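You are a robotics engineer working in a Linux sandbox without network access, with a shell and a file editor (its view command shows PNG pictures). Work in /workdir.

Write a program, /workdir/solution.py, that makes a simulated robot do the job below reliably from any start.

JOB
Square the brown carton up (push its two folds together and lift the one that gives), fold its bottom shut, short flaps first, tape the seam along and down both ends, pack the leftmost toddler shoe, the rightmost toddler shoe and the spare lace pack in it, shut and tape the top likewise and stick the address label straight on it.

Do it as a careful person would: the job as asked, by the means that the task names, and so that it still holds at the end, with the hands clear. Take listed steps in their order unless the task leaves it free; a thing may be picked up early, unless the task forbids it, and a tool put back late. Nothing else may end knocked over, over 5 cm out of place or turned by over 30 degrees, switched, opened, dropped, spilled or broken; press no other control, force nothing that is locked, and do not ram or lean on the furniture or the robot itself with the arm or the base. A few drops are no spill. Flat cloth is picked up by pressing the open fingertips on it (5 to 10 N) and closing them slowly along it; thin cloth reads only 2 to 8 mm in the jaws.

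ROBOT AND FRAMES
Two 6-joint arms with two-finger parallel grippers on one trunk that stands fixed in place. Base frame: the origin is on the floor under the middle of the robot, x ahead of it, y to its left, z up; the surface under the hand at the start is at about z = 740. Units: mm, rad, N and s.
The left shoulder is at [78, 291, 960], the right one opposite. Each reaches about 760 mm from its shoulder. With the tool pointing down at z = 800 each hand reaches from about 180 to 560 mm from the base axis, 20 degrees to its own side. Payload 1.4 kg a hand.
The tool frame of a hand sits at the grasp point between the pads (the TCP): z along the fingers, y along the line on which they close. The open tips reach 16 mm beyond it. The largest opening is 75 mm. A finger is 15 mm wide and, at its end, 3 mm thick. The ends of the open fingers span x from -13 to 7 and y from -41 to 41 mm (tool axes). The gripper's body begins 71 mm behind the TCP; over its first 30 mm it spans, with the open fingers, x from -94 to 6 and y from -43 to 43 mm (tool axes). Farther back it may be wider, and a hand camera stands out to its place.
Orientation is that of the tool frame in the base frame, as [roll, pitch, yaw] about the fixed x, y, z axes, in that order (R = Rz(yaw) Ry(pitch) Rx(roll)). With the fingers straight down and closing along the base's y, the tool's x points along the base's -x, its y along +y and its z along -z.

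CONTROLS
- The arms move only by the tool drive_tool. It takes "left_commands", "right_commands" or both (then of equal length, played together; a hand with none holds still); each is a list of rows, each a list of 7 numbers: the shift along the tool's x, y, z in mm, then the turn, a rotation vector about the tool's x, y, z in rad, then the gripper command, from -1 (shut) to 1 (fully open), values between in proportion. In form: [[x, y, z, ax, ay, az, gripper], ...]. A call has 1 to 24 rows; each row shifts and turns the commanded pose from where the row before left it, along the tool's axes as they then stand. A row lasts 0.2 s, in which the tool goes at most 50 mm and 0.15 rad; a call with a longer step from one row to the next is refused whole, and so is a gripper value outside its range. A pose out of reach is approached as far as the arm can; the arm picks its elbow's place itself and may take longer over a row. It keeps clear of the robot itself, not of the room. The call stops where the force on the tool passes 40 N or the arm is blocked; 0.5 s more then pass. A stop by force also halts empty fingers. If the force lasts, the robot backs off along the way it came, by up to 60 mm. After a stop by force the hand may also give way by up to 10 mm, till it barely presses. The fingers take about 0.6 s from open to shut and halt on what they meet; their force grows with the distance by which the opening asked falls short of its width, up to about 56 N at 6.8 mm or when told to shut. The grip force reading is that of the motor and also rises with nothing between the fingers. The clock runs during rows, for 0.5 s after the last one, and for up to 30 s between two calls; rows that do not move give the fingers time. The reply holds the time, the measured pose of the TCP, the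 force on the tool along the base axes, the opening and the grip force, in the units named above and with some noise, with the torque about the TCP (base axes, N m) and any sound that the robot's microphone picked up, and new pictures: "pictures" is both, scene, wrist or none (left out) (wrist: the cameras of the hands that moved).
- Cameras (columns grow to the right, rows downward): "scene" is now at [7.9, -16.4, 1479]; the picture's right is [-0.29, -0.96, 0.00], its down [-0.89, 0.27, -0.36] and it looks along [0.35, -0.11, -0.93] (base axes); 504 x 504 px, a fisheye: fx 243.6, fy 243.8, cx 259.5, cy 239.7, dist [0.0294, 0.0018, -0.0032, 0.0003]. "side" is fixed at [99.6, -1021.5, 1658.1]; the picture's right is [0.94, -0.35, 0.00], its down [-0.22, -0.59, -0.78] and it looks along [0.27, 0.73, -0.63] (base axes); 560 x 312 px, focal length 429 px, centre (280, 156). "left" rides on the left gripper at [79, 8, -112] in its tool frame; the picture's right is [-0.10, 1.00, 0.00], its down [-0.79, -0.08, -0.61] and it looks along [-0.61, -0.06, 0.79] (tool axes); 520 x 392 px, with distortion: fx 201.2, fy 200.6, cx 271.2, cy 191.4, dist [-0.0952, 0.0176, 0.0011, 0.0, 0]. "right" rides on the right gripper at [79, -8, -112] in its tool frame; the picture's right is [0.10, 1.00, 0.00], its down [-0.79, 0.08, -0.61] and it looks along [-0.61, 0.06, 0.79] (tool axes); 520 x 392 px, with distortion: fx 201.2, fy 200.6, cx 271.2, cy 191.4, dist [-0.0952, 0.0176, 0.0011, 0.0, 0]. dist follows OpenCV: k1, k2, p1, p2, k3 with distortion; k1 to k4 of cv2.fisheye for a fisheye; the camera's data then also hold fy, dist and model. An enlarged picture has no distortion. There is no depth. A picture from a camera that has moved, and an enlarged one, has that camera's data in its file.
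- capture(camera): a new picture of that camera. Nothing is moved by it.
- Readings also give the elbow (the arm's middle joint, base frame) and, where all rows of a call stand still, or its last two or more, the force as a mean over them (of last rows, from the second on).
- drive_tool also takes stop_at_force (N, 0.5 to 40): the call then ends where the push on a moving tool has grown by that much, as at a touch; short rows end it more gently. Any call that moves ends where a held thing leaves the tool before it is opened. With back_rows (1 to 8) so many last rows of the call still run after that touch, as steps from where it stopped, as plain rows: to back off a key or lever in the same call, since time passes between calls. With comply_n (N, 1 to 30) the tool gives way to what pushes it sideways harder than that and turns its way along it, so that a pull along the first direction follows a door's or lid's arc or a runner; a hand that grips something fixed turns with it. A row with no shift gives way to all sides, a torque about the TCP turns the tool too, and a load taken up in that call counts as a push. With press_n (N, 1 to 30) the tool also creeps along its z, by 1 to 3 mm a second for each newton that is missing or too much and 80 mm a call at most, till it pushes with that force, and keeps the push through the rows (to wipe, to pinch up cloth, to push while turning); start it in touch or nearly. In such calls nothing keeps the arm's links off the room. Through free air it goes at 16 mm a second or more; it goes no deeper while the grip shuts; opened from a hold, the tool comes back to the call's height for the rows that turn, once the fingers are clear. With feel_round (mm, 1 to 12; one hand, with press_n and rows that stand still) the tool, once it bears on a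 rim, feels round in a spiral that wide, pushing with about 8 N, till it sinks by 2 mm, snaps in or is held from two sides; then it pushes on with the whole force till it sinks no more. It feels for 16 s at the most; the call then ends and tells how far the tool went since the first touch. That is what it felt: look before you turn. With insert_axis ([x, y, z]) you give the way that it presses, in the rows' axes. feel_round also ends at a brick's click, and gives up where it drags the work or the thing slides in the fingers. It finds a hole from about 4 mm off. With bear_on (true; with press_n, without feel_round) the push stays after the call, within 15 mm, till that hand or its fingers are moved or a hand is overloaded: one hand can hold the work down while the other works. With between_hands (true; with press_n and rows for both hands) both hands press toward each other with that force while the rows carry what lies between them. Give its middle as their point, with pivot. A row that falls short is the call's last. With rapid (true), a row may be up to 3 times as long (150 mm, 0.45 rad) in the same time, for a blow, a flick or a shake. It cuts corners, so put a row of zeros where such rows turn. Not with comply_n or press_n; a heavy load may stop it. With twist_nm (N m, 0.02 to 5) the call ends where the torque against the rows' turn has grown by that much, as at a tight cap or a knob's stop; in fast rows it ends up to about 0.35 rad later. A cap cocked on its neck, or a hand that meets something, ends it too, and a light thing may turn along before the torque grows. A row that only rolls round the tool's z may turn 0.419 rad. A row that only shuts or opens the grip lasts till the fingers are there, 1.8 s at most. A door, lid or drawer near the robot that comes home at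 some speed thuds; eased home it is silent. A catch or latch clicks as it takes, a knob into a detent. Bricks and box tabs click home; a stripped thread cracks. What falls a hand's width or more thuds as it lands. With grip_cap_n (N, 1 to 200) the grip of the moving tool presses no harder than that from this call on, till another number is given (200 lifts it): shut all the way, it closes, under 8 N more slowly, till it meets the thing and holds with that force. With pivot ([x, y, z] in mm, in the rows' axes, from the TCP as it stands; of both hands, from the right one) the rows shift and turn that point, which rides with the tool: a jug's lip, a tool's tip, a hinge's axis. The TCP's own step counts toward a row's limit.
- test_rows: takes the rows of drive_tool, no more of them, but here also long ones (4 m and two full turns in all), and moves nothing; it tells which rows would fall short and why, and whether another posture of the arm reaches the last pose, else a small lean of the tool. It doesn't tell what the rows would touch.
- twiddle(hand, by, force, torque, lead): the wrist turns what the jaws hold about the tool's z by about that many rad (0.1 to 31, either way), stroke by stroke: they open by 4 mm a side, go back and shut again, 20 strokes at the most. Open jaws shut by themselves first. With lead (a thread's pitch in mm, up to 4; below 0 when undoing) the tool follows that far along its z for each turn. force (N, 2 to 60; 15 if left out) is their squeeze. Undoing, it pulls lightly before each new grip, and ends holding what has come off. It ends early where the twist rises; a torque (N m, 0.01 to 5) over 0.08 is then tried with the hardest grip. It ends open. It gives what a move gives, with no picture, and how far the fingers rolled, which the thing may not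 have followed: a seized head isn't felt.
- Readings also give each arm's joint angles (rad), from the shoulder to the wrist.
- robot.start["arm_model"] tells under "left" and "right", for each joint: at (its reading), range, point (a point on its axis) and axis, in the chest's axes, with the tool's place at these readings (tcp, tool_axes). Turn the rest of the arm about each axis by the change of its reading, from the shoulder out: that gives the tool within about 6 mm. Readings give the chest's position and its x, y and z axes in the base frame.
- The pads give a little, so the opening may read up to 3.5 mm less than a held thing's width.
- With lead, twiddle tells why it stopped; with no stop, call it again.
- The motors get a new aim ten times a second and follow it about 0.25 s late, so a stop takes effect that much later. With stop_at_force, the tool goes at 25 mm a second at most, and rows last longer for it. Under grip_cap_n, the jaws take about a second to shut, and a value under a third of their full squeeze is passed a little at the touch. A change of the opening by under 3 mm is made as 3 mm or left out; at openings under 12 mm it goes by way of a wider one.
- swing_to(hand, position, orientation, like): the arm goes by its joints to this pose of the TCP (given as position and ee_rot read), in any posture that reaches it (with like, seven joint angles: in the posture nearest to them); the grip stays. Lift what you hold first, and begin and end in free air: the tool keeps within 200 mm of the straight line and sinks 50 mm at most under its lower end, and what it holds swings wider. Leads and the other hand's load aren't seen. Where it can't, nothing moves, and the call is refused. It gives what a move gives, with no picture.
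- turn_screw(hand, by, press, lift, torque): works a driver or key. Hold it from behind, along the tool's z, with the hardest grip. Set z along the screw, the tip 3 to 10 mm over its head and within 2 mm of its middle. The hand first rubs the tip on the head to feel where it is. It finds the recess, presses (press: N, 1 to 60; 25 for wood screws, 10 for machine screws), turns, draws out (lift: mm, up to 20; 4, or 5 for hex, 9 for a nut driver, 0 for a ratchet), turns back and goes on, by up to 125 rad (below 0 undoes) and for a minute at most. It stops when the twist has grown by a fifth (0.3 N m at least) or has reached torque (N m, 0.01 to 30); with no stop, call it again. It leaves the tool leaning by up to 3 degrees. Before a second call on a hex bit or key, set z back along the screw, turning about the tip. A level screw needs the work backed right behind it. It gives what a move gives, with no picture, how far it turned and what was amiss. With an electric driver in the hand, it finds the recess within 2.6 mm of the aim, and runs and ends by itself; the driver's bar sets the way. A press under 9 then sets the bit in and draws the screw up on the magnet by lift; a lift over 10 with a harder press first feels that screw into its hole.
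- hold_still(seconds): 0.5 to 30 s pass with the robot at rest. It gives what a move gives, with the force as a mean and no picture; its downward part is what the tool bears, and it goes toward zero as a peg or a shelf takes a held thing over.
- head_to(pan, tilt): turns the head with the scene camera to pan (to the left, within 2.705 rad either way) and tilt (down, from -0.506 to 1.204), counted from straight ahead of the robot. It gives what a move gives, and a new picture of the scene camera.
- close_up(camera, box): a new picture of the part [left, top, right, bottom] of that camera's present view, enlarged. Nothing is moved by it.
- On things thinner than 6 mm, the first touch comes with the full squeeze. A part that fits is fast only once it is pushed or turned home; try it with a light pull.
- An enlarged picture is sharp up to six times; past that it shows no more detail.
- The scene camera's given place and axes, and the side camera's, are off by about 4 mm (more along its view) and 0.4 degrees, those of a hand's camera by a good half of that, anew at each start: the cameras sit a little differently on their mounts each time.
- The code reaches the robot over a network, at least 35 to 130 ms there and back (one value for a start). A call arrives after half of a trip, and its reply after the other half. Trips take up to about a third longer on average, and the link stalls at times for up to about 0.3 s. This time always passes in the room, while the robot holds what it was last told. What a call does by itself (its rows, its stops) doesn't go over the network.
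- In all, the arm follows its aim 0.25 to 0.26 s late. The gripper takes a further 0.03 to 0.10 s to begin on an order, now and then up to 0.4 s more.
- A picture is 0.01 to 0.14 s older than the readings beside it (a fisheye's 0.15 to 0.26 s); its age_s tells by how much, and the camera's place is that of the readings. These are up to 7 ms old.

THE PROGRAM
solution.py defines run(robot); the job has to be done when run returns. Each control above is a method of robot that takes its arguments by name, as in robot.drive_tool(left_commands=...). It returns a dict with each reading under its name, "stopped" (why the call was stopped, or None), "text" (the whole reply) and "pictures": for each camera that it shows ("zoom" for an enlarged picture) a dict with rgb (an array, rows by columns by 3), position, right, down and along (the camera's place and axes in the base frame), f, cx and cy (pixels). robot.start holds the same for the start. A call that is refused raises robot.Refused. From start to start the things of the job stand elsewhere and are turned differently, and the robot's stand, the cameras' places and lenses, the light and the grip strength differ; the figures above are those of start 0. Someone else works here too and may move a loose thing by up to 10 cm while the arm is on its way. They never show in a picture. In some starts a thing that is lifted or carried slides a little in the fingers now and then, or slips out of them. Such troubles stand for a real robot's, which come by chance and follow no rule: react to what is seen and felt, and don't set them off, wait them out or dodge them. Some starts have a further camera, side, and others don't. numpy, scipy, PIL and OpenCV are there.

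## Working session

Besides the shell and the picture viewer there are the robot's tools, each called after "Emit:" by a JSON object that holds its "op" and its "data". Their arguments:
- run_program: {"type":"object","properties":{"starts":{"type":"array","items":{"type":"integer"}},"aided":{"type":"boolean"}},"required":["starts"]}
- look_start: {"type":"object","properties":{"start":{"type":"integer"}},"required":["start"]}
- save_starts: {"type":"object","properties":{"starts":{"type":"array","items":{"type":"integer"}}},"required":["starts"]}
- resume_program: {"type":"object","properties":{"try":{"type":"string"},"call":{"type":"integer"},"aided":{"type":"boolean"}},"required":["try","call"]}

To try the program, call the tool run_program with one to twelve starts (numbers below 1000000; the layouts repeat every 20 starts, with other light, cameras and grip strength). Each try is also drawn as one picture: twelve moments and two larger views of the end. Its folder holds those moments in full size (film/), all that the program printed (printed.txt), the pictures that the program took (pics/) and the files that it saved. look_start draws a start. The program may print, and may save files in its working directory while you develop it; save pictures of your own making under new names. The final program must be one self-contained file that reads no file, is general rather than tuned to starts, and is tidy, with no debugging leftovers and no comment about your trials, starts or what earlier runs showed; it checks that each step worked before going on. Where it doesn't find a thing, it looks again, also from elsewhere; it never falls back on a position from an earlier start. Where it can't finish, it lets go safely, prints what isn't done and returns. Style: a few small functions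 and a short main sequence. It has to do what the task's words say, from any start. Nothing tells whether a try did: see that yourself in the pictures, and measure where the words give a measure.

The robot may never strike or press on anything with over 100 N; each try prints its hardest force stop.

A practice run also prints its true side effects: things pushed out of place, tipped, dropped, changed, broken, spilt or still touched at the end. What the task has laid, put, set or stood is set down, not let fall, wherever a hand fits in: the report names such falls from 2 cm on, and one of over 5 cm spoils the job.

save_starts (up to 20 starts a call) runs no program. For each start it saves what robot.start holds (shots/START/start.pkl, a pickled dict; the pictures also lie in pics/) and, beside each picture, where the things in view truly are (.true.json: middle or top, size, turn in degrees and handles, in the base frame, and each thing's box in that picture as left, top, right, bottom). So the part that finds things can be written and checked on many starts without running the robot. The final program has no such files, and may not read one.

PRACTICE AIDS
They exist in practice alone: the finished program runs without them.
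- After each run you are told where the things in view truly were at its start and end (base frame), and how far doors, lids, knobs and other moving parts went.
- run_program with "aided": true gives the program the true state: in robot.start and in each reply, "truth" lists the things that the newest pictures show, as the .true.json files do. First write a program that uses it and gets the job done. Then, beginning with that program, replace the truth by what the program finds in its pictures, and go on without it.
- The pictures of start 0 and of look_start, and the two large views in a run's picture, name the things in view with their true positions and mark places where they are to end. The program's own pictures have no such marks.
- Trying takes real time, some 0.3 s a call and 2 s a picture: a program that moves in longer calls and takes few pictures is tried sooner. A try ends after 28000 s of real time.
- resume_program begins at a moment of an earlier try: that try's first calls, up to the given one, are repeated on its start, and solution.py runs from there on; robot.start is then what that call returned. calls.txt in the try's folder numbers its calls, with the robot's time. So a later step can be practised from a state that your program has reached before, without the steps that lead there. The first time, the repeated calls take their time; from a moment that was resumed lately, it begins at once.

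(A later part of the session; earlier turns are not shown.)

```bash
cd /workdir; cat sol/c_flat.py sol/d_box.py
```

```text
# ---------------------------------------------------------------- the flat carton

UPRIGHT = tool(-Z, -Y)
FLAT_AREA = patch(-FOLD, FOLD, -136, 136)
FOLD_HANDS = patch(-FOLD - 92, -FOLD, 0, 80), patch(FOLD, FOLD + 34, -15, 40)      # the room that they need
VIEWS = {       # places of a hand's camera, and the side of the hand that it is on
    "left": [(240, 50, 1000, -120), (330, 150, 1000, 150), (420, 150, 1000, 90), (420, -50, 1000, 30),
             (240, -150, 1060, 0), (330, 150, 1000, 30), (240, -50, 1000, 120)],
    "right": [(500, -250, 1000, 60), (240, -350, 1060, 30), (240, -350, 1000, 120), (240, -50, 1000, 150),
              (240, -50, 1060, -30), (240, -350, 1060, -60), (420, -350, 1000, -90)]}


def at_rest(hand, swing=0):
    out = heading(swing)
    return Goal(SHOULDER[hand] + (175 + abs(swing)) * out + 70 * Z, tool(slant(out, 10), -out))


REST = {"left": at_rest("left"), "right": at_rest("right", -65)}


def rest_hands(arms, hands=SIDE):
    """Hands up, and out of the head's view."""
    rest = {hand: REST[hand] for hand in hands if np.linalg.norm(arms[hand].place() - REST[hand].point) > 30}
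    low = {hand: Z * (930 - arms[hand].place()[2]) for hand in rest if arms[hand].place()[2] < 920}
    if low:
        arms.shift(30, **low)
    if rest:
        arms.travel(rest)
    arms.regain()


def look_for(arms, eyes, kind, count=1):
    """Things of a kind: seen by the head, or else by a hand's camera from several sides."""
    hand = "right" if kind is GUN else "left"
    middle, within = (vec(280, -480, TABLE), 380) if kind is GUN else (vec(450, -20, TABLE), 500)
    found = eyes.find(kind, middle, within, count)
    for swing in (-65, -30, 0, -90) if kind is GUN else (-30, 30, 0):
        if len(found) == count:
            break
        arms.travel({hand: at_rest(hand, swing)})
        found = eyes.find(kind, middle, within, count)
        if len(found) < count:
            found = eyes.find(kind, middle, within, count, eyes.peek(hand, arms[hand].tcp + 100 * heading(swing)))
    if len(found) < count:
        raise Trouble(f"the {kind.name} can't be found")
    eyes.places[kind.name] = sorted(found, key=lambda thing: -thing.origin[1])
    return eyes.places[kind.name][0]


def look_round(arms, eyes):
    rest_hands(arms)
    for kind, count in ((SHOE, 2), (PACK, 1), (LABEL, 1), (GUN, 1)):
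        look_for(arms, eyes, kind, count)
    eyes.survey()


def calibrate(arms, eyes, hand):
    """Learn where a hand truly is by its readings, from its views of the flat carton."""
    rest_hands(arms)
    arm, flat, views = arms[hand], look_for(arms, eyes, FLAT), []
    for *eye, side in VIEWS[hand]:
        turn = tool(vec(360, -170, TABLE) - eye, heading(side)) @ spin(Y, 22)
        arms.move({hand: Goal(vec(*eye), turn, 75, NIL, HAND_CORNERS[0])}, speed=45, wait=2)
        views.append((eyes.peek(hand, flat.origin), arm.angles))
    arms.move({hand: REST[hand]}, speed=45)
    flaws, error, fitting = arm_flaws(hand, flat, views)
    print("  ", hand, *flaws.round(1), "%.2f" % fitting)
    if fitting < 0.5 or flat.apart(look_for(arms, eyes, FLAT)) > 8:
        raise Trouble(f"the views of the {hand} hand don't agree")
    arm.flaws, eyes.errors[hand] = flaws, error


def squaring_spot(eyes, flat):
    """Where the flat carton, square to the robot, and the hands at its folds have room."""
    def cost(spot):
        rooms = (*[eyes.room(spot.at(area)) for area in (FLAT_AREA, *FOLD_HANDS)], spot.origin[0] - 302,
                 eyes.support(spot.at(vec(-FOLD - 15, 0, 0))) + 5,
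                 min(eyes.room(flat.toward(spot, part).at(FLAT_AREA)) for part in np.linspace(0.15, 1, 7)))
        return flat.apart(spot) + sum(max(0, 20 - room)**2 for room in rooms) / 2
    return min((Frame(x, y, TABLE, -90) for x, y in grid(range(316, 401, 8), range(-330, -60, 8))), key=cost)


def slide_flat(arms, flat, end):
    """Press a fingertip of each hand on the flat carton, far apart, and take it along."""
    places = patch(-FOLD + 25, FOLD - 25, -110, 110, 10)
    places = places[np.minimum(flat.at(places), end.at(places))[:, 0] > 280]
    across = flat.toward(end, 0.5).at(places)[:, 1]

    def tips(part, up, press=0, drag=0):
        step = {}
        for hand, k in SIDE.items():
            point = places[np.argmax(k * across)] + up * Z
            way = flat.toward(end, part + 0.1).at(point) - flat.toward(end, part - 0.1).at(point)
            push = drag * way / (np.linalg.norm(way) + 1) - Z * press
            step[hand] = Goal(flat.toward(end, part).at(point), tool(slant(X, 4), -X), 0, push)
        return step
    arms.travel(tips(0, 90))
    arms.settle(tips(0, 15))
    arms.move(tips(0, 0), tips(0, 0, 5), speed=6, wait=1)
    arms.move(*[tips(part, 0, 5, 3.5) for part in np.linspace(0.2, 1, 5)], speed=10, wait=2)
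    arms.move(tips(1, 0), tips(1, 30), speed=10)


def lay_out(arms, eyes):
    """Bring the flat carton to where there is room to square it up."""
    spot = None
    for _ in range(7):
        rest_hands(arms)
        flat = look_for(arms, eyes, FLAT)
        spot = spot or squaring_spot(eyes, flat)
        if flat.apart(spot) < 20 and flat.at(FLAT_AREA)[:, 0].min() > 170:
            return flat
        slide_flat(arms, flat, flat.toward(spot, 1 / np.ceil(flat.apart(spot) / 130)))
    raise Trouble("the flat carton doesn't come free")


def fold_stop(flat, point, lean, push=NIL):
    """The left fingertip as a stop at the left fold."""
    return flat.goal(point, tool(slant(X, lean), -Y), 0, push, 16 * Z)


def clamp_folds(arms, flat):
    """Set a fingertip on the table beside each fold, and push the carton against the left one."""
    def tips(up, press, gap=25, push=0):
        return {"left": fold_stop(flat, vec(-FOLD - 15, 0, up), 37, push * X - press * Z),
                "right": flat.goal(vec(FOLD - 2 + gap, 0, up + 16), UPRIGHT, 0, -push * X - press * Z * 0.7, NIL)}
    arms.travel(tips(100, 0))
    arms.settle(tips(15, 0))
    arms.move(tips(0, 0), tips(0, 3.5), speed=5, wait=1)
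    arms.move(tips(0, 3.5, -29), tips(0, 3.5, -23, 9), speed=5, wait=2)
    if abs(span(arms) - 2 * FOLD + 3) > 20:
        raise Trouble("the fingertips aren't at the folds")
    return flat.moved(-23, 0, 0)


def span(arms):
    return np.linalg.norm(arms.left.place(16 * Z) - arms.right.place(16 * Z))


def square_up(arms, eyes):
    """Push the folds together, lift the right one over its dead point and bend the creases well past square."""
    flat = clamp_folds(arms, lay_out(arms, eyes))
    stop, start, width = flat.local(arms.left.place(16 * Z)), flat.local(arms.right.tcp), span(arms)

    def corner(deg, slid):
        return start + vec(170 * (cos(deg) - 1) + slid - 5, 0, 170 * sin(deg) - 2)

    def hold(deg, slid, push):
        return fold_stop(flat, stop + (vec(slid, 0, 6) if slid else 0), np.clip(deg - 60, 37, 52), push * X - Z * (0 if slid else 2))

    def lift(deg, slid, push, jaw=0):
        below = 14 + 0.3 * np.clip(deg - 25, 0, 30)
        point = corner(deg, slid) + vec(1 + 0.28 * below + jaw / 2, 0, 16 - below)
        return {"left": hold(deg, slid, push),
                "right": flat.goal(point, UPRIGHT, jaw, -push * unit(corner(deg, 0) - stop - 13 * Z), NIL)}

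    def fork(deg, push, slid=70, out=0, drag=0):
        turn = tool(slant(X, deg / 2 - 90), -Y)
        depth = 25 * cos(deg / 2) / sin(deg / 2) - 16 - out
        return {"right": flat.goal(corner(deg, slid) + turn[:, 2] * depth, turn, 50, turn[:, 2] * push - X * drag, NIL)}
    for most in (16.5, 18.5, 20.5, 23):
        arms.move(lift(8, 0, 12), lift(8, 0, most), speed=6, wait=7)
        arms.move(lift(15, 0, 12), lift(25, 0, 8), lift(40, 0, 5), speed=6)
        print("   span", most, span(arms) - width)
        if span(arms) < width - 10:
            break
    if not 10 < width - span(arms) < 42:
        arms.move(lift(0, 0, 5), speed=6)
        raise Trouble("the carton doesn't open")
    arms.move(*[lift(deg, 0, push) for deg, push in ((60, 3), (80, 2))], speed=8)
    arms.move(lift(80, 1, 1), lift(80, 70, 1), lift(90, 70, 1, 25), lift(100, 70, 1, 50), speed=10, wait=1)
    leaning = tool(slant(X, -40), -Y)
    arms.move({"right": flat.goal(corner(100, 70) + vec(6, 0, 6), leaning, 50, NIL, vec(0, 25, 16))}, speed=8, wait=1)
    arms.move(*[{**fork(deg, 2), "left": hold(deg, 70, 2)} for deg in (100, 113)], speed=8, wait=1)
    arms.shift(12, left=flat.turn @ vec(-130, 0, 200))
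    slid = 70 - np.clip(-258 - flat.origin[1], 0, 80)
    arms.move(fork(125, 3), fork(135, 3), fork(143, 3), speed=8, wait=10)
    arms.move(fork(136, 2, slid, drag=min(2, (70 - slid) / 10)), speed=8, wait=2)
    arms.move(*[fork(deg, 0, slid, out) for deg, out in ((130, 0), (115, 0), (100, 5), (90, 15), (90, 60))], speed=8)
    rest_hands(arms)
    eyes.box = flat.moved(slid - 85, 0, ON_SIDE - TABLE)
    if abs(eyes.carton(OPEN).shear) > 20:
        raise Trouble("the carton doesn't stay square")


# ---------------------------------------------------------------- turning the carton
# A carton's frame is at the middle of its walls, with x along the seam toward the right hand.

OPEN, AJAR, SHUT = (0, 0, 0, 0), (90, 90, 45, 45), (90, 90, 90, 90)       # the upper flaps' angles
STATIONS = [(430, -180, -48), (445, -140, -45), (410, -210, -51), (455, -105, -41), (390, -235, -55),
            (375, -255, -58), (415, -150, -48), (425, -85, -44)]      # where both arms reach all round the carton, best first
LOW_STATIONS = [(460, -190, -56), (425, -200, -64), (400, -240, -66), (495, -115, -52), (400, -165, -72),
                (365, -265, -72), (520, -100, -41)]   # where a level hand at the top flaps clears the robot


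def station(eyes, z, spots=STATIONS):
    """Where the carton has room to be folded and taped."""
    def room(spot):
        lane = patch(-200, 240 if z == ON_BOTTOM else 215, -40, 40)
        return min(eyes.room(spot.at(patch(-124, 124, -89, 89))) - 25, eyes.room(spot.at(lane)), 25)
    return max((Frame(x, y, z, deg) for x, y, deg in spots), key=room)


def packing_spot(eyes):
    def room(spot):
        corners = spot.at(patch(-124, 124, -89, 89))
        return min(eyes.room(corners), corners[:, 0].min() - 140, eyes.support(corners) + 65, 65)
    return max((station(eyes, ON_FLAPS).moved(-70, -aside, ON_BOTTOM - ON_FLAPS) for aside in (0, 15, 30, 45, 60)), key=room)


def turn_on_end(arms, eyes):
    """Lift the carton between two finger pads near its upper left edge, so that it swings a quarter turn."""
    box, spot = eyes.carton(SHUT), station(eyes, ON_END).moved(22, -5, 0)
    start, end = box.moved(-98, 0, 20), spot.moved(20, 0, 96)
    turns = {"left": spin(Y, -60) @ tool(slant(-Y, 54), -X), "right": tool(slant(Y, 52), -X)}

    def axle(part, height=None, push=7.5, gap=0):
        frame = start.toward(end, part)
        up = TABLE + height - frame.origin[2] if height else 0
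        return {hand: frame.goal(vec(0, k * (88 + gap), up), turns[hand], 75, push * vec(0, -k, 0.08), vec(-3, 37.5 * k, 16))
                for hand, k in SIDE.items()}
    arms.travel(axle(0, 280, 0, 40))
    arms.settle(axle(0, None, 0, 20))
    arms.move(axle(0, None, 0), axle(0), speed=6, wait=2)
    spy("turn")
    arms.move(axle(0.2, 205), axle(0.3, 245), axle(0.5, 284), speed=8, wait=6)
    spy("turn")
    arms.move(axle(0.6, 258), axle(1), speed=6, wait=2)
    spy("turn")
    arms.move(axle(1, None, 0), axle(1, None, 0, 10), axle(1, 245, 0, 25), speed=8)
    arms.move(axle(1, 290, 0, 40))
    rest_hands(arms)
    eyes.box = spot
    eyes.carton(OPEN)
    if eyes.tape_on(patch(-120, -60, -8, 8, 124)) > 0.5:
        eyes.box = station(eyes, ON_FLAPS)
        raise Trouble("the carton hasn't swung round")


def turn_on_bottom(arms, eyes):
    """Take the carton by its uppermost flap, turn its opening up and set it down where it is to be packed."""
    box, spot = eyes.carton(), packing_spot(eyes)

    def hold(frame, tipped, up, back=0, jaw=0):
        tip, turn = spin(Y, tipped - 90), tool(slant(Y, 48), -Y)
        height = TABLE + TOP * sin(tipped) + 124 * cos(tipped) + up
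        return {"right": Frame(*frame.origin[:2], height, frame.deg).goal(
            tip @ (on_flap(X, 0, 64, off=1.75)[0] - turn[:, 2] * back), tip @ turn, jaw, NIL, NIL)}
    arms.travel(hold(box, 0, 90, 85, 66))
    arms.settle(hold(box, 0, 0, 65, 66))
    arms.move(hold(box, 0, 0, 0, 66), speed=8, trim=3)
    if not 1.2 < arms.grip("right", 0) < 9:
        raise Trouble("the right hand missed the flap")
    spy("turn")
    arms.right.load = NIL, 0.7
    arms.move(*[hold(box.toward(spot, tipped / 90), tipped, 14) for tipped in range(0, 91, 15)], speed=14)
    arms.right.load = NIL, 0
    arms.move(hold(spot, 90, -4), speed=6, wait=1)
    spy("turn")
    arms.grip("right", 50)
    arms.move(hold(spot, 90, 70, jaw=50), speed=15)
    rest_hands(arms)
    eyes.box = spot
    eyes.carton()


def stand_up(arms, eyes):
    """Take the lying carton by its upper bottom flap, turn its bottom up and stand it on its station."""
    tube, spot = eyes.carton(), station(eyes, ON_FLAPS)

    def hold(frame, tipped, flare, up, back=0, jaw=0):
        tip, inward = spin(X, -tipped), vec(0, cos(flare), -sin(flare))
        fingers = inward * cos(54) + X * sin(54)
        height = TABLE + 136 * sin(tipped) + 88 * cos(tipped) + up
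        return {"left": Frame(*frame.origin[:2], height, frame.deg).goal(
            tip @ (vec(-48, -113, 86) - fingers * back), tip @ tool(fingers, inward), jaw, NIL, NIL)}
    arms.travel(hold(tube, 0, 35, 55, 70, 62))
    arms.settle(hold(tube, 0, 35, -18, 70, 62))
    arms.move(hold(tube, 0, 35, 2, -3, 62), speed=8, trim=3)
    arms.move(hold(tube, 0, 35, 14), speed=8, wait=3)
    if not 1.2 < arms.left.opening < 9:
        raise Trouble("the left hand missed the flap")
    arms.left.load = NIL, 1.1
    clear = tube.moved(0, 25, 0)
    arms.move(*[hold(clear, tipped, 8, 22) for tipped in (18, 30)], speed=15)
    arms.move(*[hold(clear.toward(spot, part), tipped, 8, 22)
                for tipped, part in ((45, 0), (60, 0.1), (75, 0.3), (90, 0.6), (90, 1))], speed=15)
    arms.left.load = NIL, 0
    arms.move(hold(spot, 90, 6, -6), speed=6, wait=1)
    arms.grip("left", 62)
    arms.move(hold(spot, 90, 6, 100, jaw=62), speed=15)
    rest_hands(arms)
    eyes.box = spot
    eyes.carton()


# ---------------------------------------------------------------- flaps

TO_SQUARE, PAST_SQUARE = [-24, 0, 16, 35, 55, 75, 90], [108, 126, 144, 158]


def aslant(along, across, camera):
    """A tool that points down, by so many degrees along the seam and across it."""
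    return tool(vec(sin(along) / cos(along), sin(across) / cos(across), -1), heading(camera))


def creasing(deg):
    return np.interp(deg, [0, 14, 160], [0, 4.6, 6])


# A folder tells for each angle of a short flap: the hand, the flap's side, the tool's axes, the place along
# the flap and the force.

def left_folder(deg):
    return "left", -X, aslant(np.interp(deg, [0, 90, 130, 158], [42, 40, 28, 15]), 0, 180), 0, creasing(deg)


def right_folder(deg):
    knots = [5, -12, -20, -8], [28, 24, 22, 12], [-75, -62, -52, -55]
    return "right", X, aslant(*[np.interp(deg, [0, 90, 130, 158], k) for k in knots]), 0, creasing(deg)


def keeper(deg):
    return "right", X, aslant(4, 0, -147), -42, max(0, deg - 45) / 10


def folding(arms, box, folders, deg, push=1, up=0):
    """A hand that folds nothing holds the carton where it is, against the other's push."""
    step = {}
    for hand, side, turn, along, force in (folder(deg) for folder in folders):
        point, normal = on_flap(side, deg, 66, along, 6.5)
        step[hand] = box.goal(point + up * Z, turn, 0, -normal * push * force)
        against = -(step[hand].push + push * arms[hand].trim) * [1, 1, 0]
    return {hand: step.get(hand) or arms[hand].goal._replace(push=against) for hand in SIDE}


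def fold(arms, box, folders, stops):
    arms.travel(folding(arms, box, folders, stops[0] - 4, 0, 60))
    arms.settle(folding(arms, box, folders, stops[0], 0), within=4)
    for last, deg in zip(stops, stops[1:]):
        arms.move(*[folding(arms, box, folders, d) for d in ((last + deg) / 2, deg)], speed=10, trim=6, wait=8 * (deg > 155))
        for _ in range(3):
            if deg < 60 and max(np.linalg.norm(arms[hand].miss()) for hand in SIDE) > 7:
                arms.move(folding(arms, box, folders, deg), speed=10, trim=6)
        log("fold", deg, *[(h[0], (arms[h].miss() @ box.turn).round(), ((arms[h].goal.push + arms[h].trim) @ box.turn).round(1)) for h in SIDE])
    spy("box")


def let_spring(arms, box, folders, deg):
    steps = [folding(arms, box, folders, d, 0) for d in range(deg - 20, 20, -20)]
    arms.move(*steps, folding(arms, box, folders, 30, 0, 55), speed=15)


def wall_stop(box, gap=0, up=0):
    """The left hand's open fingertips against the left wall."""
    return {"left": box.goal(vec(-127 - gap, 0, 25 + up), aslant(42, 0, 180), 66)}


def pinch(box, up=-6, jaw=None, push=NIL):
    """The right hand at the right flap."""
    turn = tool(slant(Y, 35), -Y)
    return {"right": box.goal(on_flap(X, 0, 72, off=1.75)[0] - turn[:, 2] * up, turn, jaw, push, NIL)}


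def lead(arms, box, spot):
    """Take the open carton by its right flap and slide it to a spot."""
    arms.travel(pinch(box, 80, 60))
    arms.settle(pinch(box, 50))
    arms.move(pinch(box), speed=12, wait=1, trim=3)
    if not 1.2 < arms.grip("right", 0) < 9:
        raise Trouble("the right hand missed the flap")
    arms.move(*[pinch(box.toward(spot, part)) for part in np.linspace(0.2, 1, 5)], speed=10, wait=1)


def let_go_of_flap(arms, box):
    arms.grip("right", 50)
    arms.move(pinch(box, 70), speed=15)


def wedge_square(arms, box, spot):
    """With the right flap held, draw the walls square and fold the left flap in, where it keeps them so."""
    def wedge(frame, deg, force, up=0):
        point, normal = on_flap(-X, deg, 70, -25, 3.5)
        return {"left": frame.goal(point + up * Z, tool(slant(X, 24), Y), 40, -normal * force, vec(-3, -20, 16)),
                **pinch(spot, push=normal * force * [1, 1, 0])}
    arms.travel(wedge(box, -15, 0, 70))
    arms.settle({"left": wedge(box, -15, 0, 35)["left"]})
    arms.move(wedge(box, -15, 0), wedge(box, 0, 0), wedge(box, 10, 2), wedge(spot, 14, 2), wedge(spot, 30, 3),
              wedge(spot, 52, 4), speed=8)
    arms.move(wedge(spot, 30, 0), wedge(spot, 10, 0), wedge(spot, 10, 0, 50), speed=15)


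def fold_left_flap(arms, eyes):
    spot = station(eyes, eyes.box.origin[2])
    lead(arms, eyes.carton(), spot)
    eyes.box = spot
    if spot.origin[2] == ON_FLAPS:
        wedge_square(arms, eyes.carton(), spot)
    box = eyes.carton()
    fold(arms, box, [left_folder], TO_SQUARE + PAST_SQUARE)
    let_spring(arms, box, [left_folder], 158)
    let_go_of_flap(arms, box)


def fold_right_flap(arms, eyes):
    box = eyes.carton((90, 0, 0, 0))
    arms.travel(wall_stop(box, 35, 135))
    arms.settle(wall_stop(box, 25))
    arms.move(wall_stop(box), speed=8)
    fold(arms, box, [right_folder], TO_SQUARE + [96])
    let_spring(arms, box, [right_folder], 96)
    arms.move(wall_stop(box, 30), wall_stop(box, 35, 135))
    if box.origin[2] == ON_FLAPS:
        fold(arms, box, [left_folder, right_folder], [35, 65, 90] + PAST_SQUARE)
        let_spring(arms, box, [left_folder, right_folder], 158)
    rest_hands(arms)
    eyes.flaps = (90, 70, 0, 0)


def flap_end(box, side, deg, back=0, jaw=None, press=0):
    """The level left hand at the left end of a long flap."""
    point, hinge = (on_flap(side, deg, out, 0, 1.75)[0] for out in (67, 0))
    turn = tool(X + 0.18 * unit(hinge - point) - 0.1 * Z * (box.origin[2] < 850), hinge - point)
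    return {"left": box.goal(point - 104 * X - back * turn[:, 2], turn, jaw, -press * Z, NIL)}


def steer(arms, eyes, side, deg, spots):
    """Take a long flap by its end and slide the carton to its station. Tell where that is by the hand's readings."""
    held, spot = eyes.carton(), station(eyes, eyes.box.origin[2], spots)
    arms.travel(flap_end(held.moved(0, 0, 45), side, deg, 70, 56))
    arms.settle(flap_end(held, side, deg, 55))
    arms.move(flap_end(held, side, deg), speed=10, wait=1, trim=3)
    if not 1.2 < arms.grip("left", 0) < 9:
        raise Trouble("the left hand missed the flap")
    for _ in range(3):
        box, last = eyes.carton(), held
        if box.apart(spot) < 12:
            break
        held = Frame(*spot.at(box.local(held.origin)), held.deg + spot.deg - box.deg)
        arms.move(*[flap_end(last.toward(held, part), side, deg) for part in (0.3, 0.7, 1)], speed=10, wait=1)
    return held


def let_go_of_end(arms, held, side, deg):
    arms.grip("left", 36)
    arms.move(flap_end(held, side, deg, 55), flap_end(held.moved(0, 0, 45), side, deg, 70), speed=15)


def roll_flap(arms, eyes, side, keep=False):
    """The light carton would tip under a push, so the hand turns the flap while it bears down.
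    With keep, the right flap is held down meanwhile: over the goods it can't be bent far enough to stay so."""
    held = steer(arms, eyes, side, 0, LOW_STATIONS if eyes.box.origin[2] == ON_BOTTOM else STATIONS)
    if keep:
        fold(arms, eyes.box, [keeper], TO_SQUARE[3:] + [97])
    arms.move(*[flap_end(held, side, deg, press=6) for deg in (0, 15, 30, 45, 60, 75, 89)], speed=8, wait=12)
    spy("box")
    log("roll", arms.left.miss() @ held.turn, arms.left.opening)
    if keep:
        arms.shift(right=130 * Z)
    arms.move(flap_end(held, side, 65, press=4), flap_end(held, side, 46), speed=10)
    let_go_of_end(arms, held, side, 46)
    rest_hands(arms)
    eyes.flaps = AJAR if side[1] < 0 else (90, 90, 45, 0)


def straddle(box, up, press=0):
    """The left hand's open fingertips on both long flaps."""
    return {"left": box.goal(vec(-65, 0, TOP + up), tool(slant(X, 28 + up / 8), -X), 72, -press * Z, vec(4, 0, 16))}


def hold_shut(arms, eyes):
    box = eyes.carton()
    arms.move(straddle(box, 95), speed=40)
    arms.settle(straddle(box, 76))
    box = eyes.carton_from("left")
    arms.settle(straddle(box, 68))
    for up, press in ((45, 2), (30, 8), (12, 14), (0, 18), (0, 20)):
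        arms.move(straddle(box, up, press), speed=6, trim=5)
    if eyes.carton(SHUT).flaps[2:].min() < 75 or abs(arms.left.miss()[2]) > 15:
        raise Trouble("the long flaps aren't held shut")


def spy(tag):
    pass


def log(*words):
    print(*words, file=open("log.txt", "a"))
```

```bash
cd /workdir; cat sol/e_tape.py sol/f_pack.py sol/g_label.py sol/h_run.py
```

```text
# ---------------------------------------------------------------- taping
# The gun's frame is at its middle as it lies on its side, with x from the handle to the roller.

ROLLER, HANDLE, GUN_WEIGHT = vec(141, -50, 0), vec(-50, -17.5, -4), (vec(25, 0, 0), 4.6)
GUN_GRASP = tool(slant(X, 5), X)
LANE = np.r_[grid(range(-116, 117, 3), [-6, 6], [TOP + 1]), grid([-124], [-6, 6], range(14, 42, 3))]


def in_hand(point):
    return (point - HANDLE) @ GUN_GRASP


def at_gun(gun, up, jaw=None):
    """The right hand at the gun's handle; close to the robot's plate it comes in aslant."""
    gap = np.linalg.norm((abs(gun.at(HANDLE)) - PLATE_CORNER).clip(0))
    away = spin(X, np.interp(gap, [55, 95], [14, 0]))
    return {"right": gun.goal(HANDLE + 29 * Z + away @ Z * up, away @ GUN_GRASP, jaw, NIL, NIL)}


def come_over(arms, eyes, hand, kind, above):
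    """Bring a hand over the place where a thing was last seen, and make sure of it with the hand's camera."""
    for allowance in (45, 60, 90):
        places = eyes.places[kind.name]
        arms.travel(above(places[0], 150))
        arms.settle(above(places[0], 0), within=4)
        thing = eyes.thing_from(hand, kind, places[0])
        if thing and thing.apart(places[0]) < allowance:
            places[0] = thing
            return thing
        arms.move(above(places[0], 150))
        rest_hands(arms)
        look_for(arms, eyes, kind, len(places))
    raise Trouble(f"the {kind.name} isn't where it was")


def take_gun(arms, eyes):
    gun = come_over(arms, eyes, "right", GUN, lambda gun, up: at_gun(gun, 70 + 0.7 * up, 60))
    arms.settle(at_gun(gun, 0), speed=10)
    if not 16 < arms.grip("right", 0) < 28:
        raise Trouble("the right hand missed the tape gun")
    arms.right.load, arms.right.source = (in_hand(GUN_WEIGHT[0]), GUN_WEIGHT[1]), arms.right.source or arms.right.goal
    arms.move(at_gun(gun, 10), at_gun(gun, 230), speed=14)


def put_back(arms, hand):
    """Set what a hand carries down where it was taken."""
    arm = arms[hand]

    def over(up):
        closing = arm.source.turn[:, 1]
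        return {hand: arm.source._replace(point=arm.source.point + up * unit(Z - closing * closing[2]))}
    arms.travel(over(230), 25)
    arms.settle(over(30), speed=15)
    arms.move(over(2), speed=6, trim=2)
    arm.load = NIL, 0
    arms.move(over(0), speed=5, wait=1)
    arms.grip(hand, min(75, arm.opening + 33))
    arms.move(over(50), over(170), speed=20)
    arm.source = None


class Roller:
    """Guides the gun's roller in the carton's frame: by place along a face, by force into it."""

    def __init__(self, arms, box):
        self.arms, self.box, self.at = arms, box, in_hand(ROLLER)
        self.x, self.z, self.force, self.heard = 0, 0, NIL, ""

    def goal(self, x, z, pitch, push=NIL, y=0):
        nose = vec(cos(pitch), 0, -sin(pitch))
        return {"right": self.box.goal(vec(x, y, z), np.c_[nose, np.cross(-Y, nose), -Y] @ GUN_GRASP, 0, push, self.at)}

    def hover(self, x):
        self.arms.travel(self.goal(x, TABLE + 250 - self.box.origin[2], 90), 25)

    def go(self, x, z, pitch, push_x=None, push_z=None, speed=6):
        """Where no push is given, the force that the last step lacked is added."""
        push = vec(self.force[0] if push_x is None else push_x, self.force[1], self.force[2] if push_z is None else push_z)
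        self.arms.move(self.goal(x, z, pitch, push), speed=speed)
        self.heard += self.arms.heard
        self.force = push + self.arms.right.strain() @ self.box.turn
        self.x, y, self.z = self.box.local(self.arms.right.place(self.at))
        log("  %d %d %d > %d %d %d F" % (x, z, pitch, self.x, y, self.z), *self.force.round(1), self.arms.heard.split("\n")[0], truly(self))

    def listen(self, end):
        if "rip" not in self.heard:
            raise Trouble(f"no tape ran off at the carton's {end} end")

    def correct(self, x, z):
        """Take the roller to be at (x, z), as felt from the carton's faces."""
        self.at = self.at + self.box.turn @ vec(x - self.x, 0, z - self.z) @ self.arms.right.turn
        self.x, self.z = x, z

    def align(self, eyes):
        """See how far to the side the roller truly is."""
        arm, across = self.arms.right, self.box.turn[:, 1]
        off = (eyes.roller() - arm.place(self.at)) @ across
        self.at = self.at + off * across @ arm.turn


def side_hold(box, up, press=0, pull=0):
    """The left fingertip on the back flap, out of the gun's way."""
    return {"left": box.goal(vec(-75, 64, TOP + 3 + up), aslant(36, -46, -170), 0, -press * Z - pull * X)}


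def tape_first_end(roller):
    """Press the tape on the right end wall, roll up it and over the edge."""
    roller.go(163, 0, 92, 0, 0, speed=15)
    roller.go(146, 0, 92, -1.5)
    for push in (-3, -5.5):
        roller.go(roller.x, 0, 92, push)
    wall = roller.x
    for z in (8, 20, 32):
        roller.go(wall, z, 92, -6)
    roller.listen("right")
    for z in range(38, 100, 5):
        roller.go(wall, z, 92, -2.2)
        if roller.x < wall - 12:
            break
    else:
        raise Trouble("the roller doesn't come over the carton's edge")
    over = roller.z + 4
    for inside in (21, 30):
        roller.go(wall - inside, over, 92, 0, 0)
        roller.go(wall - inside, over - 4, 92, None, -1.5)
        roller.go(wall - inside, roller.z - 3, 92, None, -7)
        if roller.x < wall - 12:
            break
        roller.go(wall + 4, over + 6, 92, 0, 0)
    roller.go(wall - 40, roller.z, 92, None, -7)
    roller.correct(roller.x + 135 - wall, 65)


def roll_to(roller, x, press=8):
    roller.go(x, roller.z, np.interp(x, [-110, -20, 60, 100], [22, 60, 88, 92]), None, -press)


def tape_far_end(roller, eyes):
    """Roll on till the roller drops over the edge, then down the left end wall, and tip the blade into the tape."""
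    top = roller.z
    for x in range(-104, -180, -7):
        roll_to(roller, x, 5.5)
        if roller.z < top - 10:
            break
    roller.go(roller.x - 10, top - 28, 18, 0, 0)
    roller.go(roller.x - 3, top - 36, 18)
    roller.go(roller.x, top - 36, 18, 2)
    roller.heard = ""
    for down, pitch in ((36, 18), (46, 20), (55, 23), (62, 27)):
        roller.go(roller.x, top - down, pitch, 5.5)
        if roller.force[2] < -9:
            raise Trouble("the gun catches on the carton's edge")
    for pitch in range(35, 66, 6):
        roller.go(roller.x, top - down, pitch, 5)
        if "snap" in roller.arms.heard:
            break
    roller.listen("left")
    roller.go(roller.x - 25, top - down, 38, 0, 0, speed=10)
    roller.arms.move(roller.goal(roller.x - 10, top + 25, 38, y=-35), speed=15)


def tape_seam(arms, eyes, box):
    roller = Roller(arms, box)
    roller.hover(125)
    roller.go(165, 95, 92, 0, 0, speed=15)
    roller.go(165, 20, 92, 0, 0, speed=15)
    roller.align(eyes)
    tape_first_end(roller)
    for x in (80, 60):
        roll_to(roller, x)
    arms.move(straddle(box, 35), speed=10)
    arms.move(side_hold(box, 35))
    arms.settle(side_hold(box, 10))
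    arms.move(side_hold(box, 0), side_hold(box, 0, 9), side_hold(box, 0, 17, 1.5), speed=6, trim=3)
    for x in range(45, -91, -15):
        roll_to(roller, x)
    tape_far_end(roller, eyes)
    roller.hover(100)
    arms.move(side_hold(box, 0), side_hold(box, 60), speed=15)


def tape(arms, eyes):
    if eyes.carton().apart(station(eyes, eyes.box.origin[2])) > 25 and eyes.flaps == AJAR:
        let_go_of_end(arms, steer(arms, eyes, Y, 47, STATIONS), Y, 47)
    take_gun(arms, eyes)
    hold_shut(arms, eyes)
    tape_seam(arms, eyes, eyes.box)
    put_back(arms, "right")
    rest_hands(arms)
    eyes.carton(SHUT)
    if eyes.tape_on(LANE) < 0.95:
        raise Trouble("the tape doesn't cover the seam")

# ---------------------------------------------------------------- packing

Grasp = namedtuple("Grasp", "height squeeze turns tilts end")
GRASPS = {SHOE.name: Grasp(30, 25, [0], (28, 36, 44, 20, 12), vec(-40, 0, 12)),
          PACK.name: Grasp(23, 16, (0, 180), (40, 44, 32, 25, 14, 4, -10), vec(-22, 0, 0))}
FLOOR = -46.5


def at_thing(thing, kind, tilt, up=0, jaw=None):
    return {"left": thing.goal(Z * (GRASPS[kind.name].height + up), aslant(tilt, 0, 180), jaw, NIL, NIL)}


def best_grasp(kind, source, *later):
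    """The turn and the tilt of the left hand that suit a thing's place best, and its later ones too,
    and by how much the hand can't keep to them."""
    def fault(grasp):
        turn, tilt = grasp
        first, *others = (lean("left", at_thing(place, kind, tilt)["left"]) for place in (source.turned(turn), *later))
        return max(3, first, max(others, default=0) / 3)
    best = min(grid(GRASPS[kind.name].turns, GRASPS[kind.name].tilts), key=fault)
    return *best, fault(best)


def take(arms, eyes, kind, turn, tilt, off=NIL):
    """Grip the leftmost thing of a kind, so far off its middle. Tell the way from it toward the shoulder."""
    def above(thing, up):
        return at_thing(thing.turned(turn).moved(*off - tilt * X), kind, tilt, 72 + up, 75)
    thing = come_over(arms, eyes, "left", kind, above).turned(turn)
    arms.move(at_thing(thing.moved(*off), kind, tilt), speed=10, trim=2)
    if not 30 < arms.grip("left", 0, GRASPS[kind.name].squeeze) < 58:
        raise Trouble(f"the left hand missed the {kind.name}")
    return unit((SHOULDER["left"] - thing.origin) * [1, 1, 0])


def fetch(arms, eyes, kind):
    """Take a far thing by its near end and draw it into reach."""
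    nearer = take(arms, eyes, kind, 0, 48, GRASPS[kind.name].end)
    arms.shift(10, left=45 * nearer + 6 * Z)
    arms.shift(6, left=-6 * Z)
    arms.grip("left", 70)
    arms.shift(20, left=30 * nearer + 90 * Z)
    rest_hands(arms)
    look_for(arms, eyes, kind, len(eyes.places[kind.name]))


def pack(arms, eyes, kind, x, y, up=0):
    """Lower a thing through the middle of the opening, then aside and against the right wall."""
    box = eyes.carton()
    for _ in range(3):
        if best_grasp(kind, eyes.places[kind.name][0])[2] > 12:
            fetch(arms, eyes, kind)
    turn, tilt, _ = best_grasp(kind, eyes.places[kind.name][0], box.moved(x, y, FLOOR + up), box.moved(x, 0, FLOOR + 150))
    nearer = take(arms, eyes, kind, turn, tilt)
    arms.left.load, arms.left.source = (NIL, 0.8), arms.left.goal
    arms.shift(15, left=70 * Z)
    arms.shift(25, left=145 * Z + 70 * nearer)

    def at(x, y, up):
        return at_thing(box.moved(x, y, FLOOR), kind, tilt, up)
    arms.travel(at(25, 0, 205), 30)
    arms.settle(at(25, 0, 200))
    arms.move(at(25, 0, 165), at(x, 0, 150), at(x, 0, 74), at(x + 6, y, 72), speed=10, trim=2)
    arms.move(at(x + 6, y, up - 3), speed=8, wait=1, trim=2)
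    if arms.left.opening < 20 or arms.left.miss()[2] < -22:
        raise Trouble(f"the {kind.name} hasn't gone into the carton")
    log("pack", tilt, arms.left.opening, arms.left.miss())
    arms.left.load, arms.left.source = (NIL, 0), None
    arms.grip("left", arms.left.opening + 14)
    eyes.places[kind.name].pop(0)
    eyes.chart()
    arms.move(at(x, y, 60), at(x, 0, 85), at(x, 0, 200), speed=15)
    rest_hands(arms)
    spy("packed")


# ---------------------------------------------------------------- the label
# The label's frame is at its middle, with x from its free end toward the feeder.

# The fingers point skew degrees off the label's x; they dip by themselves, and pitch about the label's y.
Hold = namedtuple("Hold", "hand skew camera dip pitch")
HOLDS = [Hold("left", skew, camera, 0, pitch) for pitch in (15, 25, 34) for skew in (0, -15, 15, -30, 30) for camera in (90, -90)]
HOLDS += [Hold("right", skew, -90, dip, 10) for dip in (10, 24, 36) for skew in (50, 60, 40)]
PINCH = -38       # between the label's end and the feeder's lip
PAPER, LIP = 0.15, 1.2      # the least that the jaws read on these


def at_label(label, hold, x, up, jaw=None, back=0):
    turn = spin(Y, hold.pitch) @ tool(slant(heading(hold.skew), 90 - hold.dip), heading(hold.skew + hold.camera))
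    return {hold.hand: label.goal(vec(x, -hold.skew / 6, up) - back * heading(hold.skew), turn, jaw, NIL, vec(-3, 0, 16))}


def label_hold(box, label):
    """The first way to take the label that is within reach and clear of the carton."""
    def fault(hold, back):
        goal = at_label(label, hold, PINCH, 0, back=back)[hold.hand]
        if lean(hold.hand, goal) > 30:
            return 180
        balls, radii = arm_balls(*forward(hold.hand, posture(hold.hand, goal))[:3])
        gap = (outside(abs(box.local(balls)) - [124, 89, TOP]) - radii).min()
        return lean(hold.hand, goal) + max(0, 22 - gap) / 2
    return min(HOLDS, key=lambda hold: max(3, fault(hold, 0), fault(hold, 42)))


def take_label(arms, eyes, box):
    """Pinch the label's free end and draw it off the feeder. Tell how to hold it for laying it."""
    label = (eyes.find(LABEL, eyes.places[LABEL.name][0].origin, 140) or [look_for(arms, eyes, LABEL)])[0].moved(0, 0, 75)
    hold = label_hold(box, label)
    print("  ", hold)
    x, low = PINCH - 9 * sin(hold.skew)**2, -8 * sin(hold.dip + hold.pitch)
    arms.travel(at_label(label, hold, x, 130, 0, 48))
    arms.settle(at_label(label, hold, x, 65, back=52))
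    label = eyes.label_from(hold.hand, label)
    arms.settle(at_label(label, hold, x, 0, 52, 43))
    for _ in range(5):
        arms.settle(at_label(label, hold, x, low), speed=8)
        spy(hold.hand)
        opening = arms.grip(hold.hand, 0)
        print("   opening", x, opening)
        if PAPER < opening < LIP:
            arms.move(*[at_label(label, hold, x - out, up) for out, up in ((10, 6), (30, 25), (65, 65), (85, 140))], speed=8)
            return hold._replace(skew=hold.skew + hold.dip / 8, dip=0, pitch=38 + abs(hold.skew) / 6)
        arms.grip(hold.hand, 40)
        x += 7 if opening < LIP else -5
    raise Trouble("the fingers don't get hold of the label")


def presser(top, hand, x, up, press=0):
    """A fingertip on top of the carton."""
    turn = aslant(-12, 18, -120) if hand == "right" else aslant(40, -42, 135)
    return {hand: top.goal(vec(x, 14 * (hand == "left"), 3 + up), turn, 0, -press * Z)}


def lay_label(arms, top, hold):
    """Let the hanging end touch down, lay the rest after it, and hold it down while the finger comes off."""
    other = "right" if hold.hand == "left" else "left"
    arms.travel(at_label(top, hold, -9, 140, 0), 20)
    arms.settle(at_label(top, hold, -9, 112), speed=10)
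    spy(hold.hand)
    spy("label")
    if arms[hold.hand].opening < PAPER:
        raise Trouble("the label isn't in the hand")
    arms.move(*[at_label(top, hold, x, up) for x, up in ((-10, 76), (-20, 54), (-30, 32), (-36, 15))], speed=6)
    spy("label")
    arms.travel(presser(top, other, 45, 110))
    arms.settle(presser(top, other, 36, 30))
    arms.move(presser(top, other, 36, 0), presser(top, other, 36, 0, 8), speed=6)
    arms.move(at_label(top, hold, -38, 20, 14), speed=4, wait=2)
    arms.move(at_label(top, hold, -45, 20, back=10), at_label(top, hold, -52, 28, back=42), speed=5)
    spy("label")
    arms.move(at_label(top.moved(0, 30 * SIDE[hold.hand], 0), hold, -52, 60, back=50))
    arms.move(presser(top, other, 36, 0), presser(top, other, 36, 25), speed=8)
    rest_hands(arms)
    spy("label")


def stick_label(arms, eyes):
    hold = take_label(arms, eyes, eyes.carton(SHUT))
    for _ in range(2):
        lay_label(arms, eyes.box.moved(0, -41, TOP), hold)
        with suppress(Trouble):
            return stuck_label(eyes)
    raise Trouble("the label doesn't stay on the carton")


def stuck_label(eyes):
    for label in eyes.find(STUCK, eyes.carton(least_match=0.5).origin, 90):
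        return label
    raise Trouble("the label isn't on the carton")


def press_label(arms, eyes):
    """Dab the label down all over; a stroke would drag the carton along."""
    label = stuck_label(eyes).moved(0, 0, 2 * TOP)
    arms.travel(presser(label, "right", 40, 60))
    for x, y in grid([40, 0, -40], [-22, 0, 22]):
        arms.move(*[presser(label.moved(0, y, 0), "right", x, up, press)
                    for up, press in ((18, 0), (0, 0), (0, 5), (0, 0), (18, 0))], speed=10)
    rest_hands(arms)
    spy("label")
    if abs(wrap(stuck_label(eyes).deg - eyes.box.deg, 180)) > 10:
        raise Trouble("the label is askew")


# ---------------------------------------------------------------- the job

STEPS = [
    ("find the things", look_round),
    ("calibrate the left arm", calibrate, "left"),
    ("calibrate the right arm", calibrate, "right"),
    ("square the carton up", square_up),
    ("stand it bottom up", stand_up),
    ("fold the left bottom flap", fold_left_flap),
    ("fold the right bottom flap", fold_right_flap),
    ("fold the back bottom flap", roll_flap, Y),
    ("fold the front bottom flap", roll_flap, -Y),
    ("tape the bottom", tape),
    ("turn the carton on its end", turn_on_end),
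    ("turn it on its bottom", turn_on_bottom),
    ("pack the leftmost shoe", pack, SHOE, 45, 36),
    ("pack the rightmost shoe", pack, SHOE, 45, -36),
    ("pack the lace pack", pack, PACK, 72, 0, 42),
    ("fold the left top flap", fold_left_flap),
    ("fold the right top flap", fold_right_flap),
    ("fold the back top flap", roll_flap, Y, True),
    ("fold the front top flap", roll_flap, -Y),
    ("tape the top", tape),
    ("stick the label on", stick_label),
    ("press the label down", press_label),
]


def let_go(arms):
    """Put back what is carried, let go of the rest and draw the hands away."""
    for arm in (arms.left, arms.right):
        arm.goal = Goal(arm.place(), arm.turn)
        if arm.source and arm.opening > 12 > arm.jaw:
            arms.shift(15, **{arm.hand: Z * max(0, TABLE + 250 - arm.tcp[2])})
            put_back(arms, arm.hand)
        else:
            arm.load = NIL, 0
            arms.shift(10, **{arm.hand: NIL})
            arms.grip(arm.hand, min(75, arm.opening + 25))
            arms.shift(15, **{arm.hand: 20 * Z - 50 * arm.turn[:, 2]})
            rest_hands(arms, [arm.hand])
    rest_hands(arms)


def attempt(arms, eyes, step, *arguments):
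    for tries_left in (3, 2, 1, 0):
        try:
            return step(arms, eyes, *arguments)
        except Trouble as trouble:
            print("Trouble:", trouble)
            spy("box")
            for _ in range(3):
                with suppress(Trouble):
                    let_go(arms)
                    break
            if not tries_left:
                raise


def run(robot):
    arms = Arms(robot)
    eyes = Eyes(arms)
    for done, (_, *step) in enumerate(STEPS):
        try:
            attempt(arms, eyes, *step)
        except Trouble:
            print("Not done:", "; ".join(name for name, *_ in STEPS[done:]))
            return
    print("The carton is packed, taped and labelled.")
```

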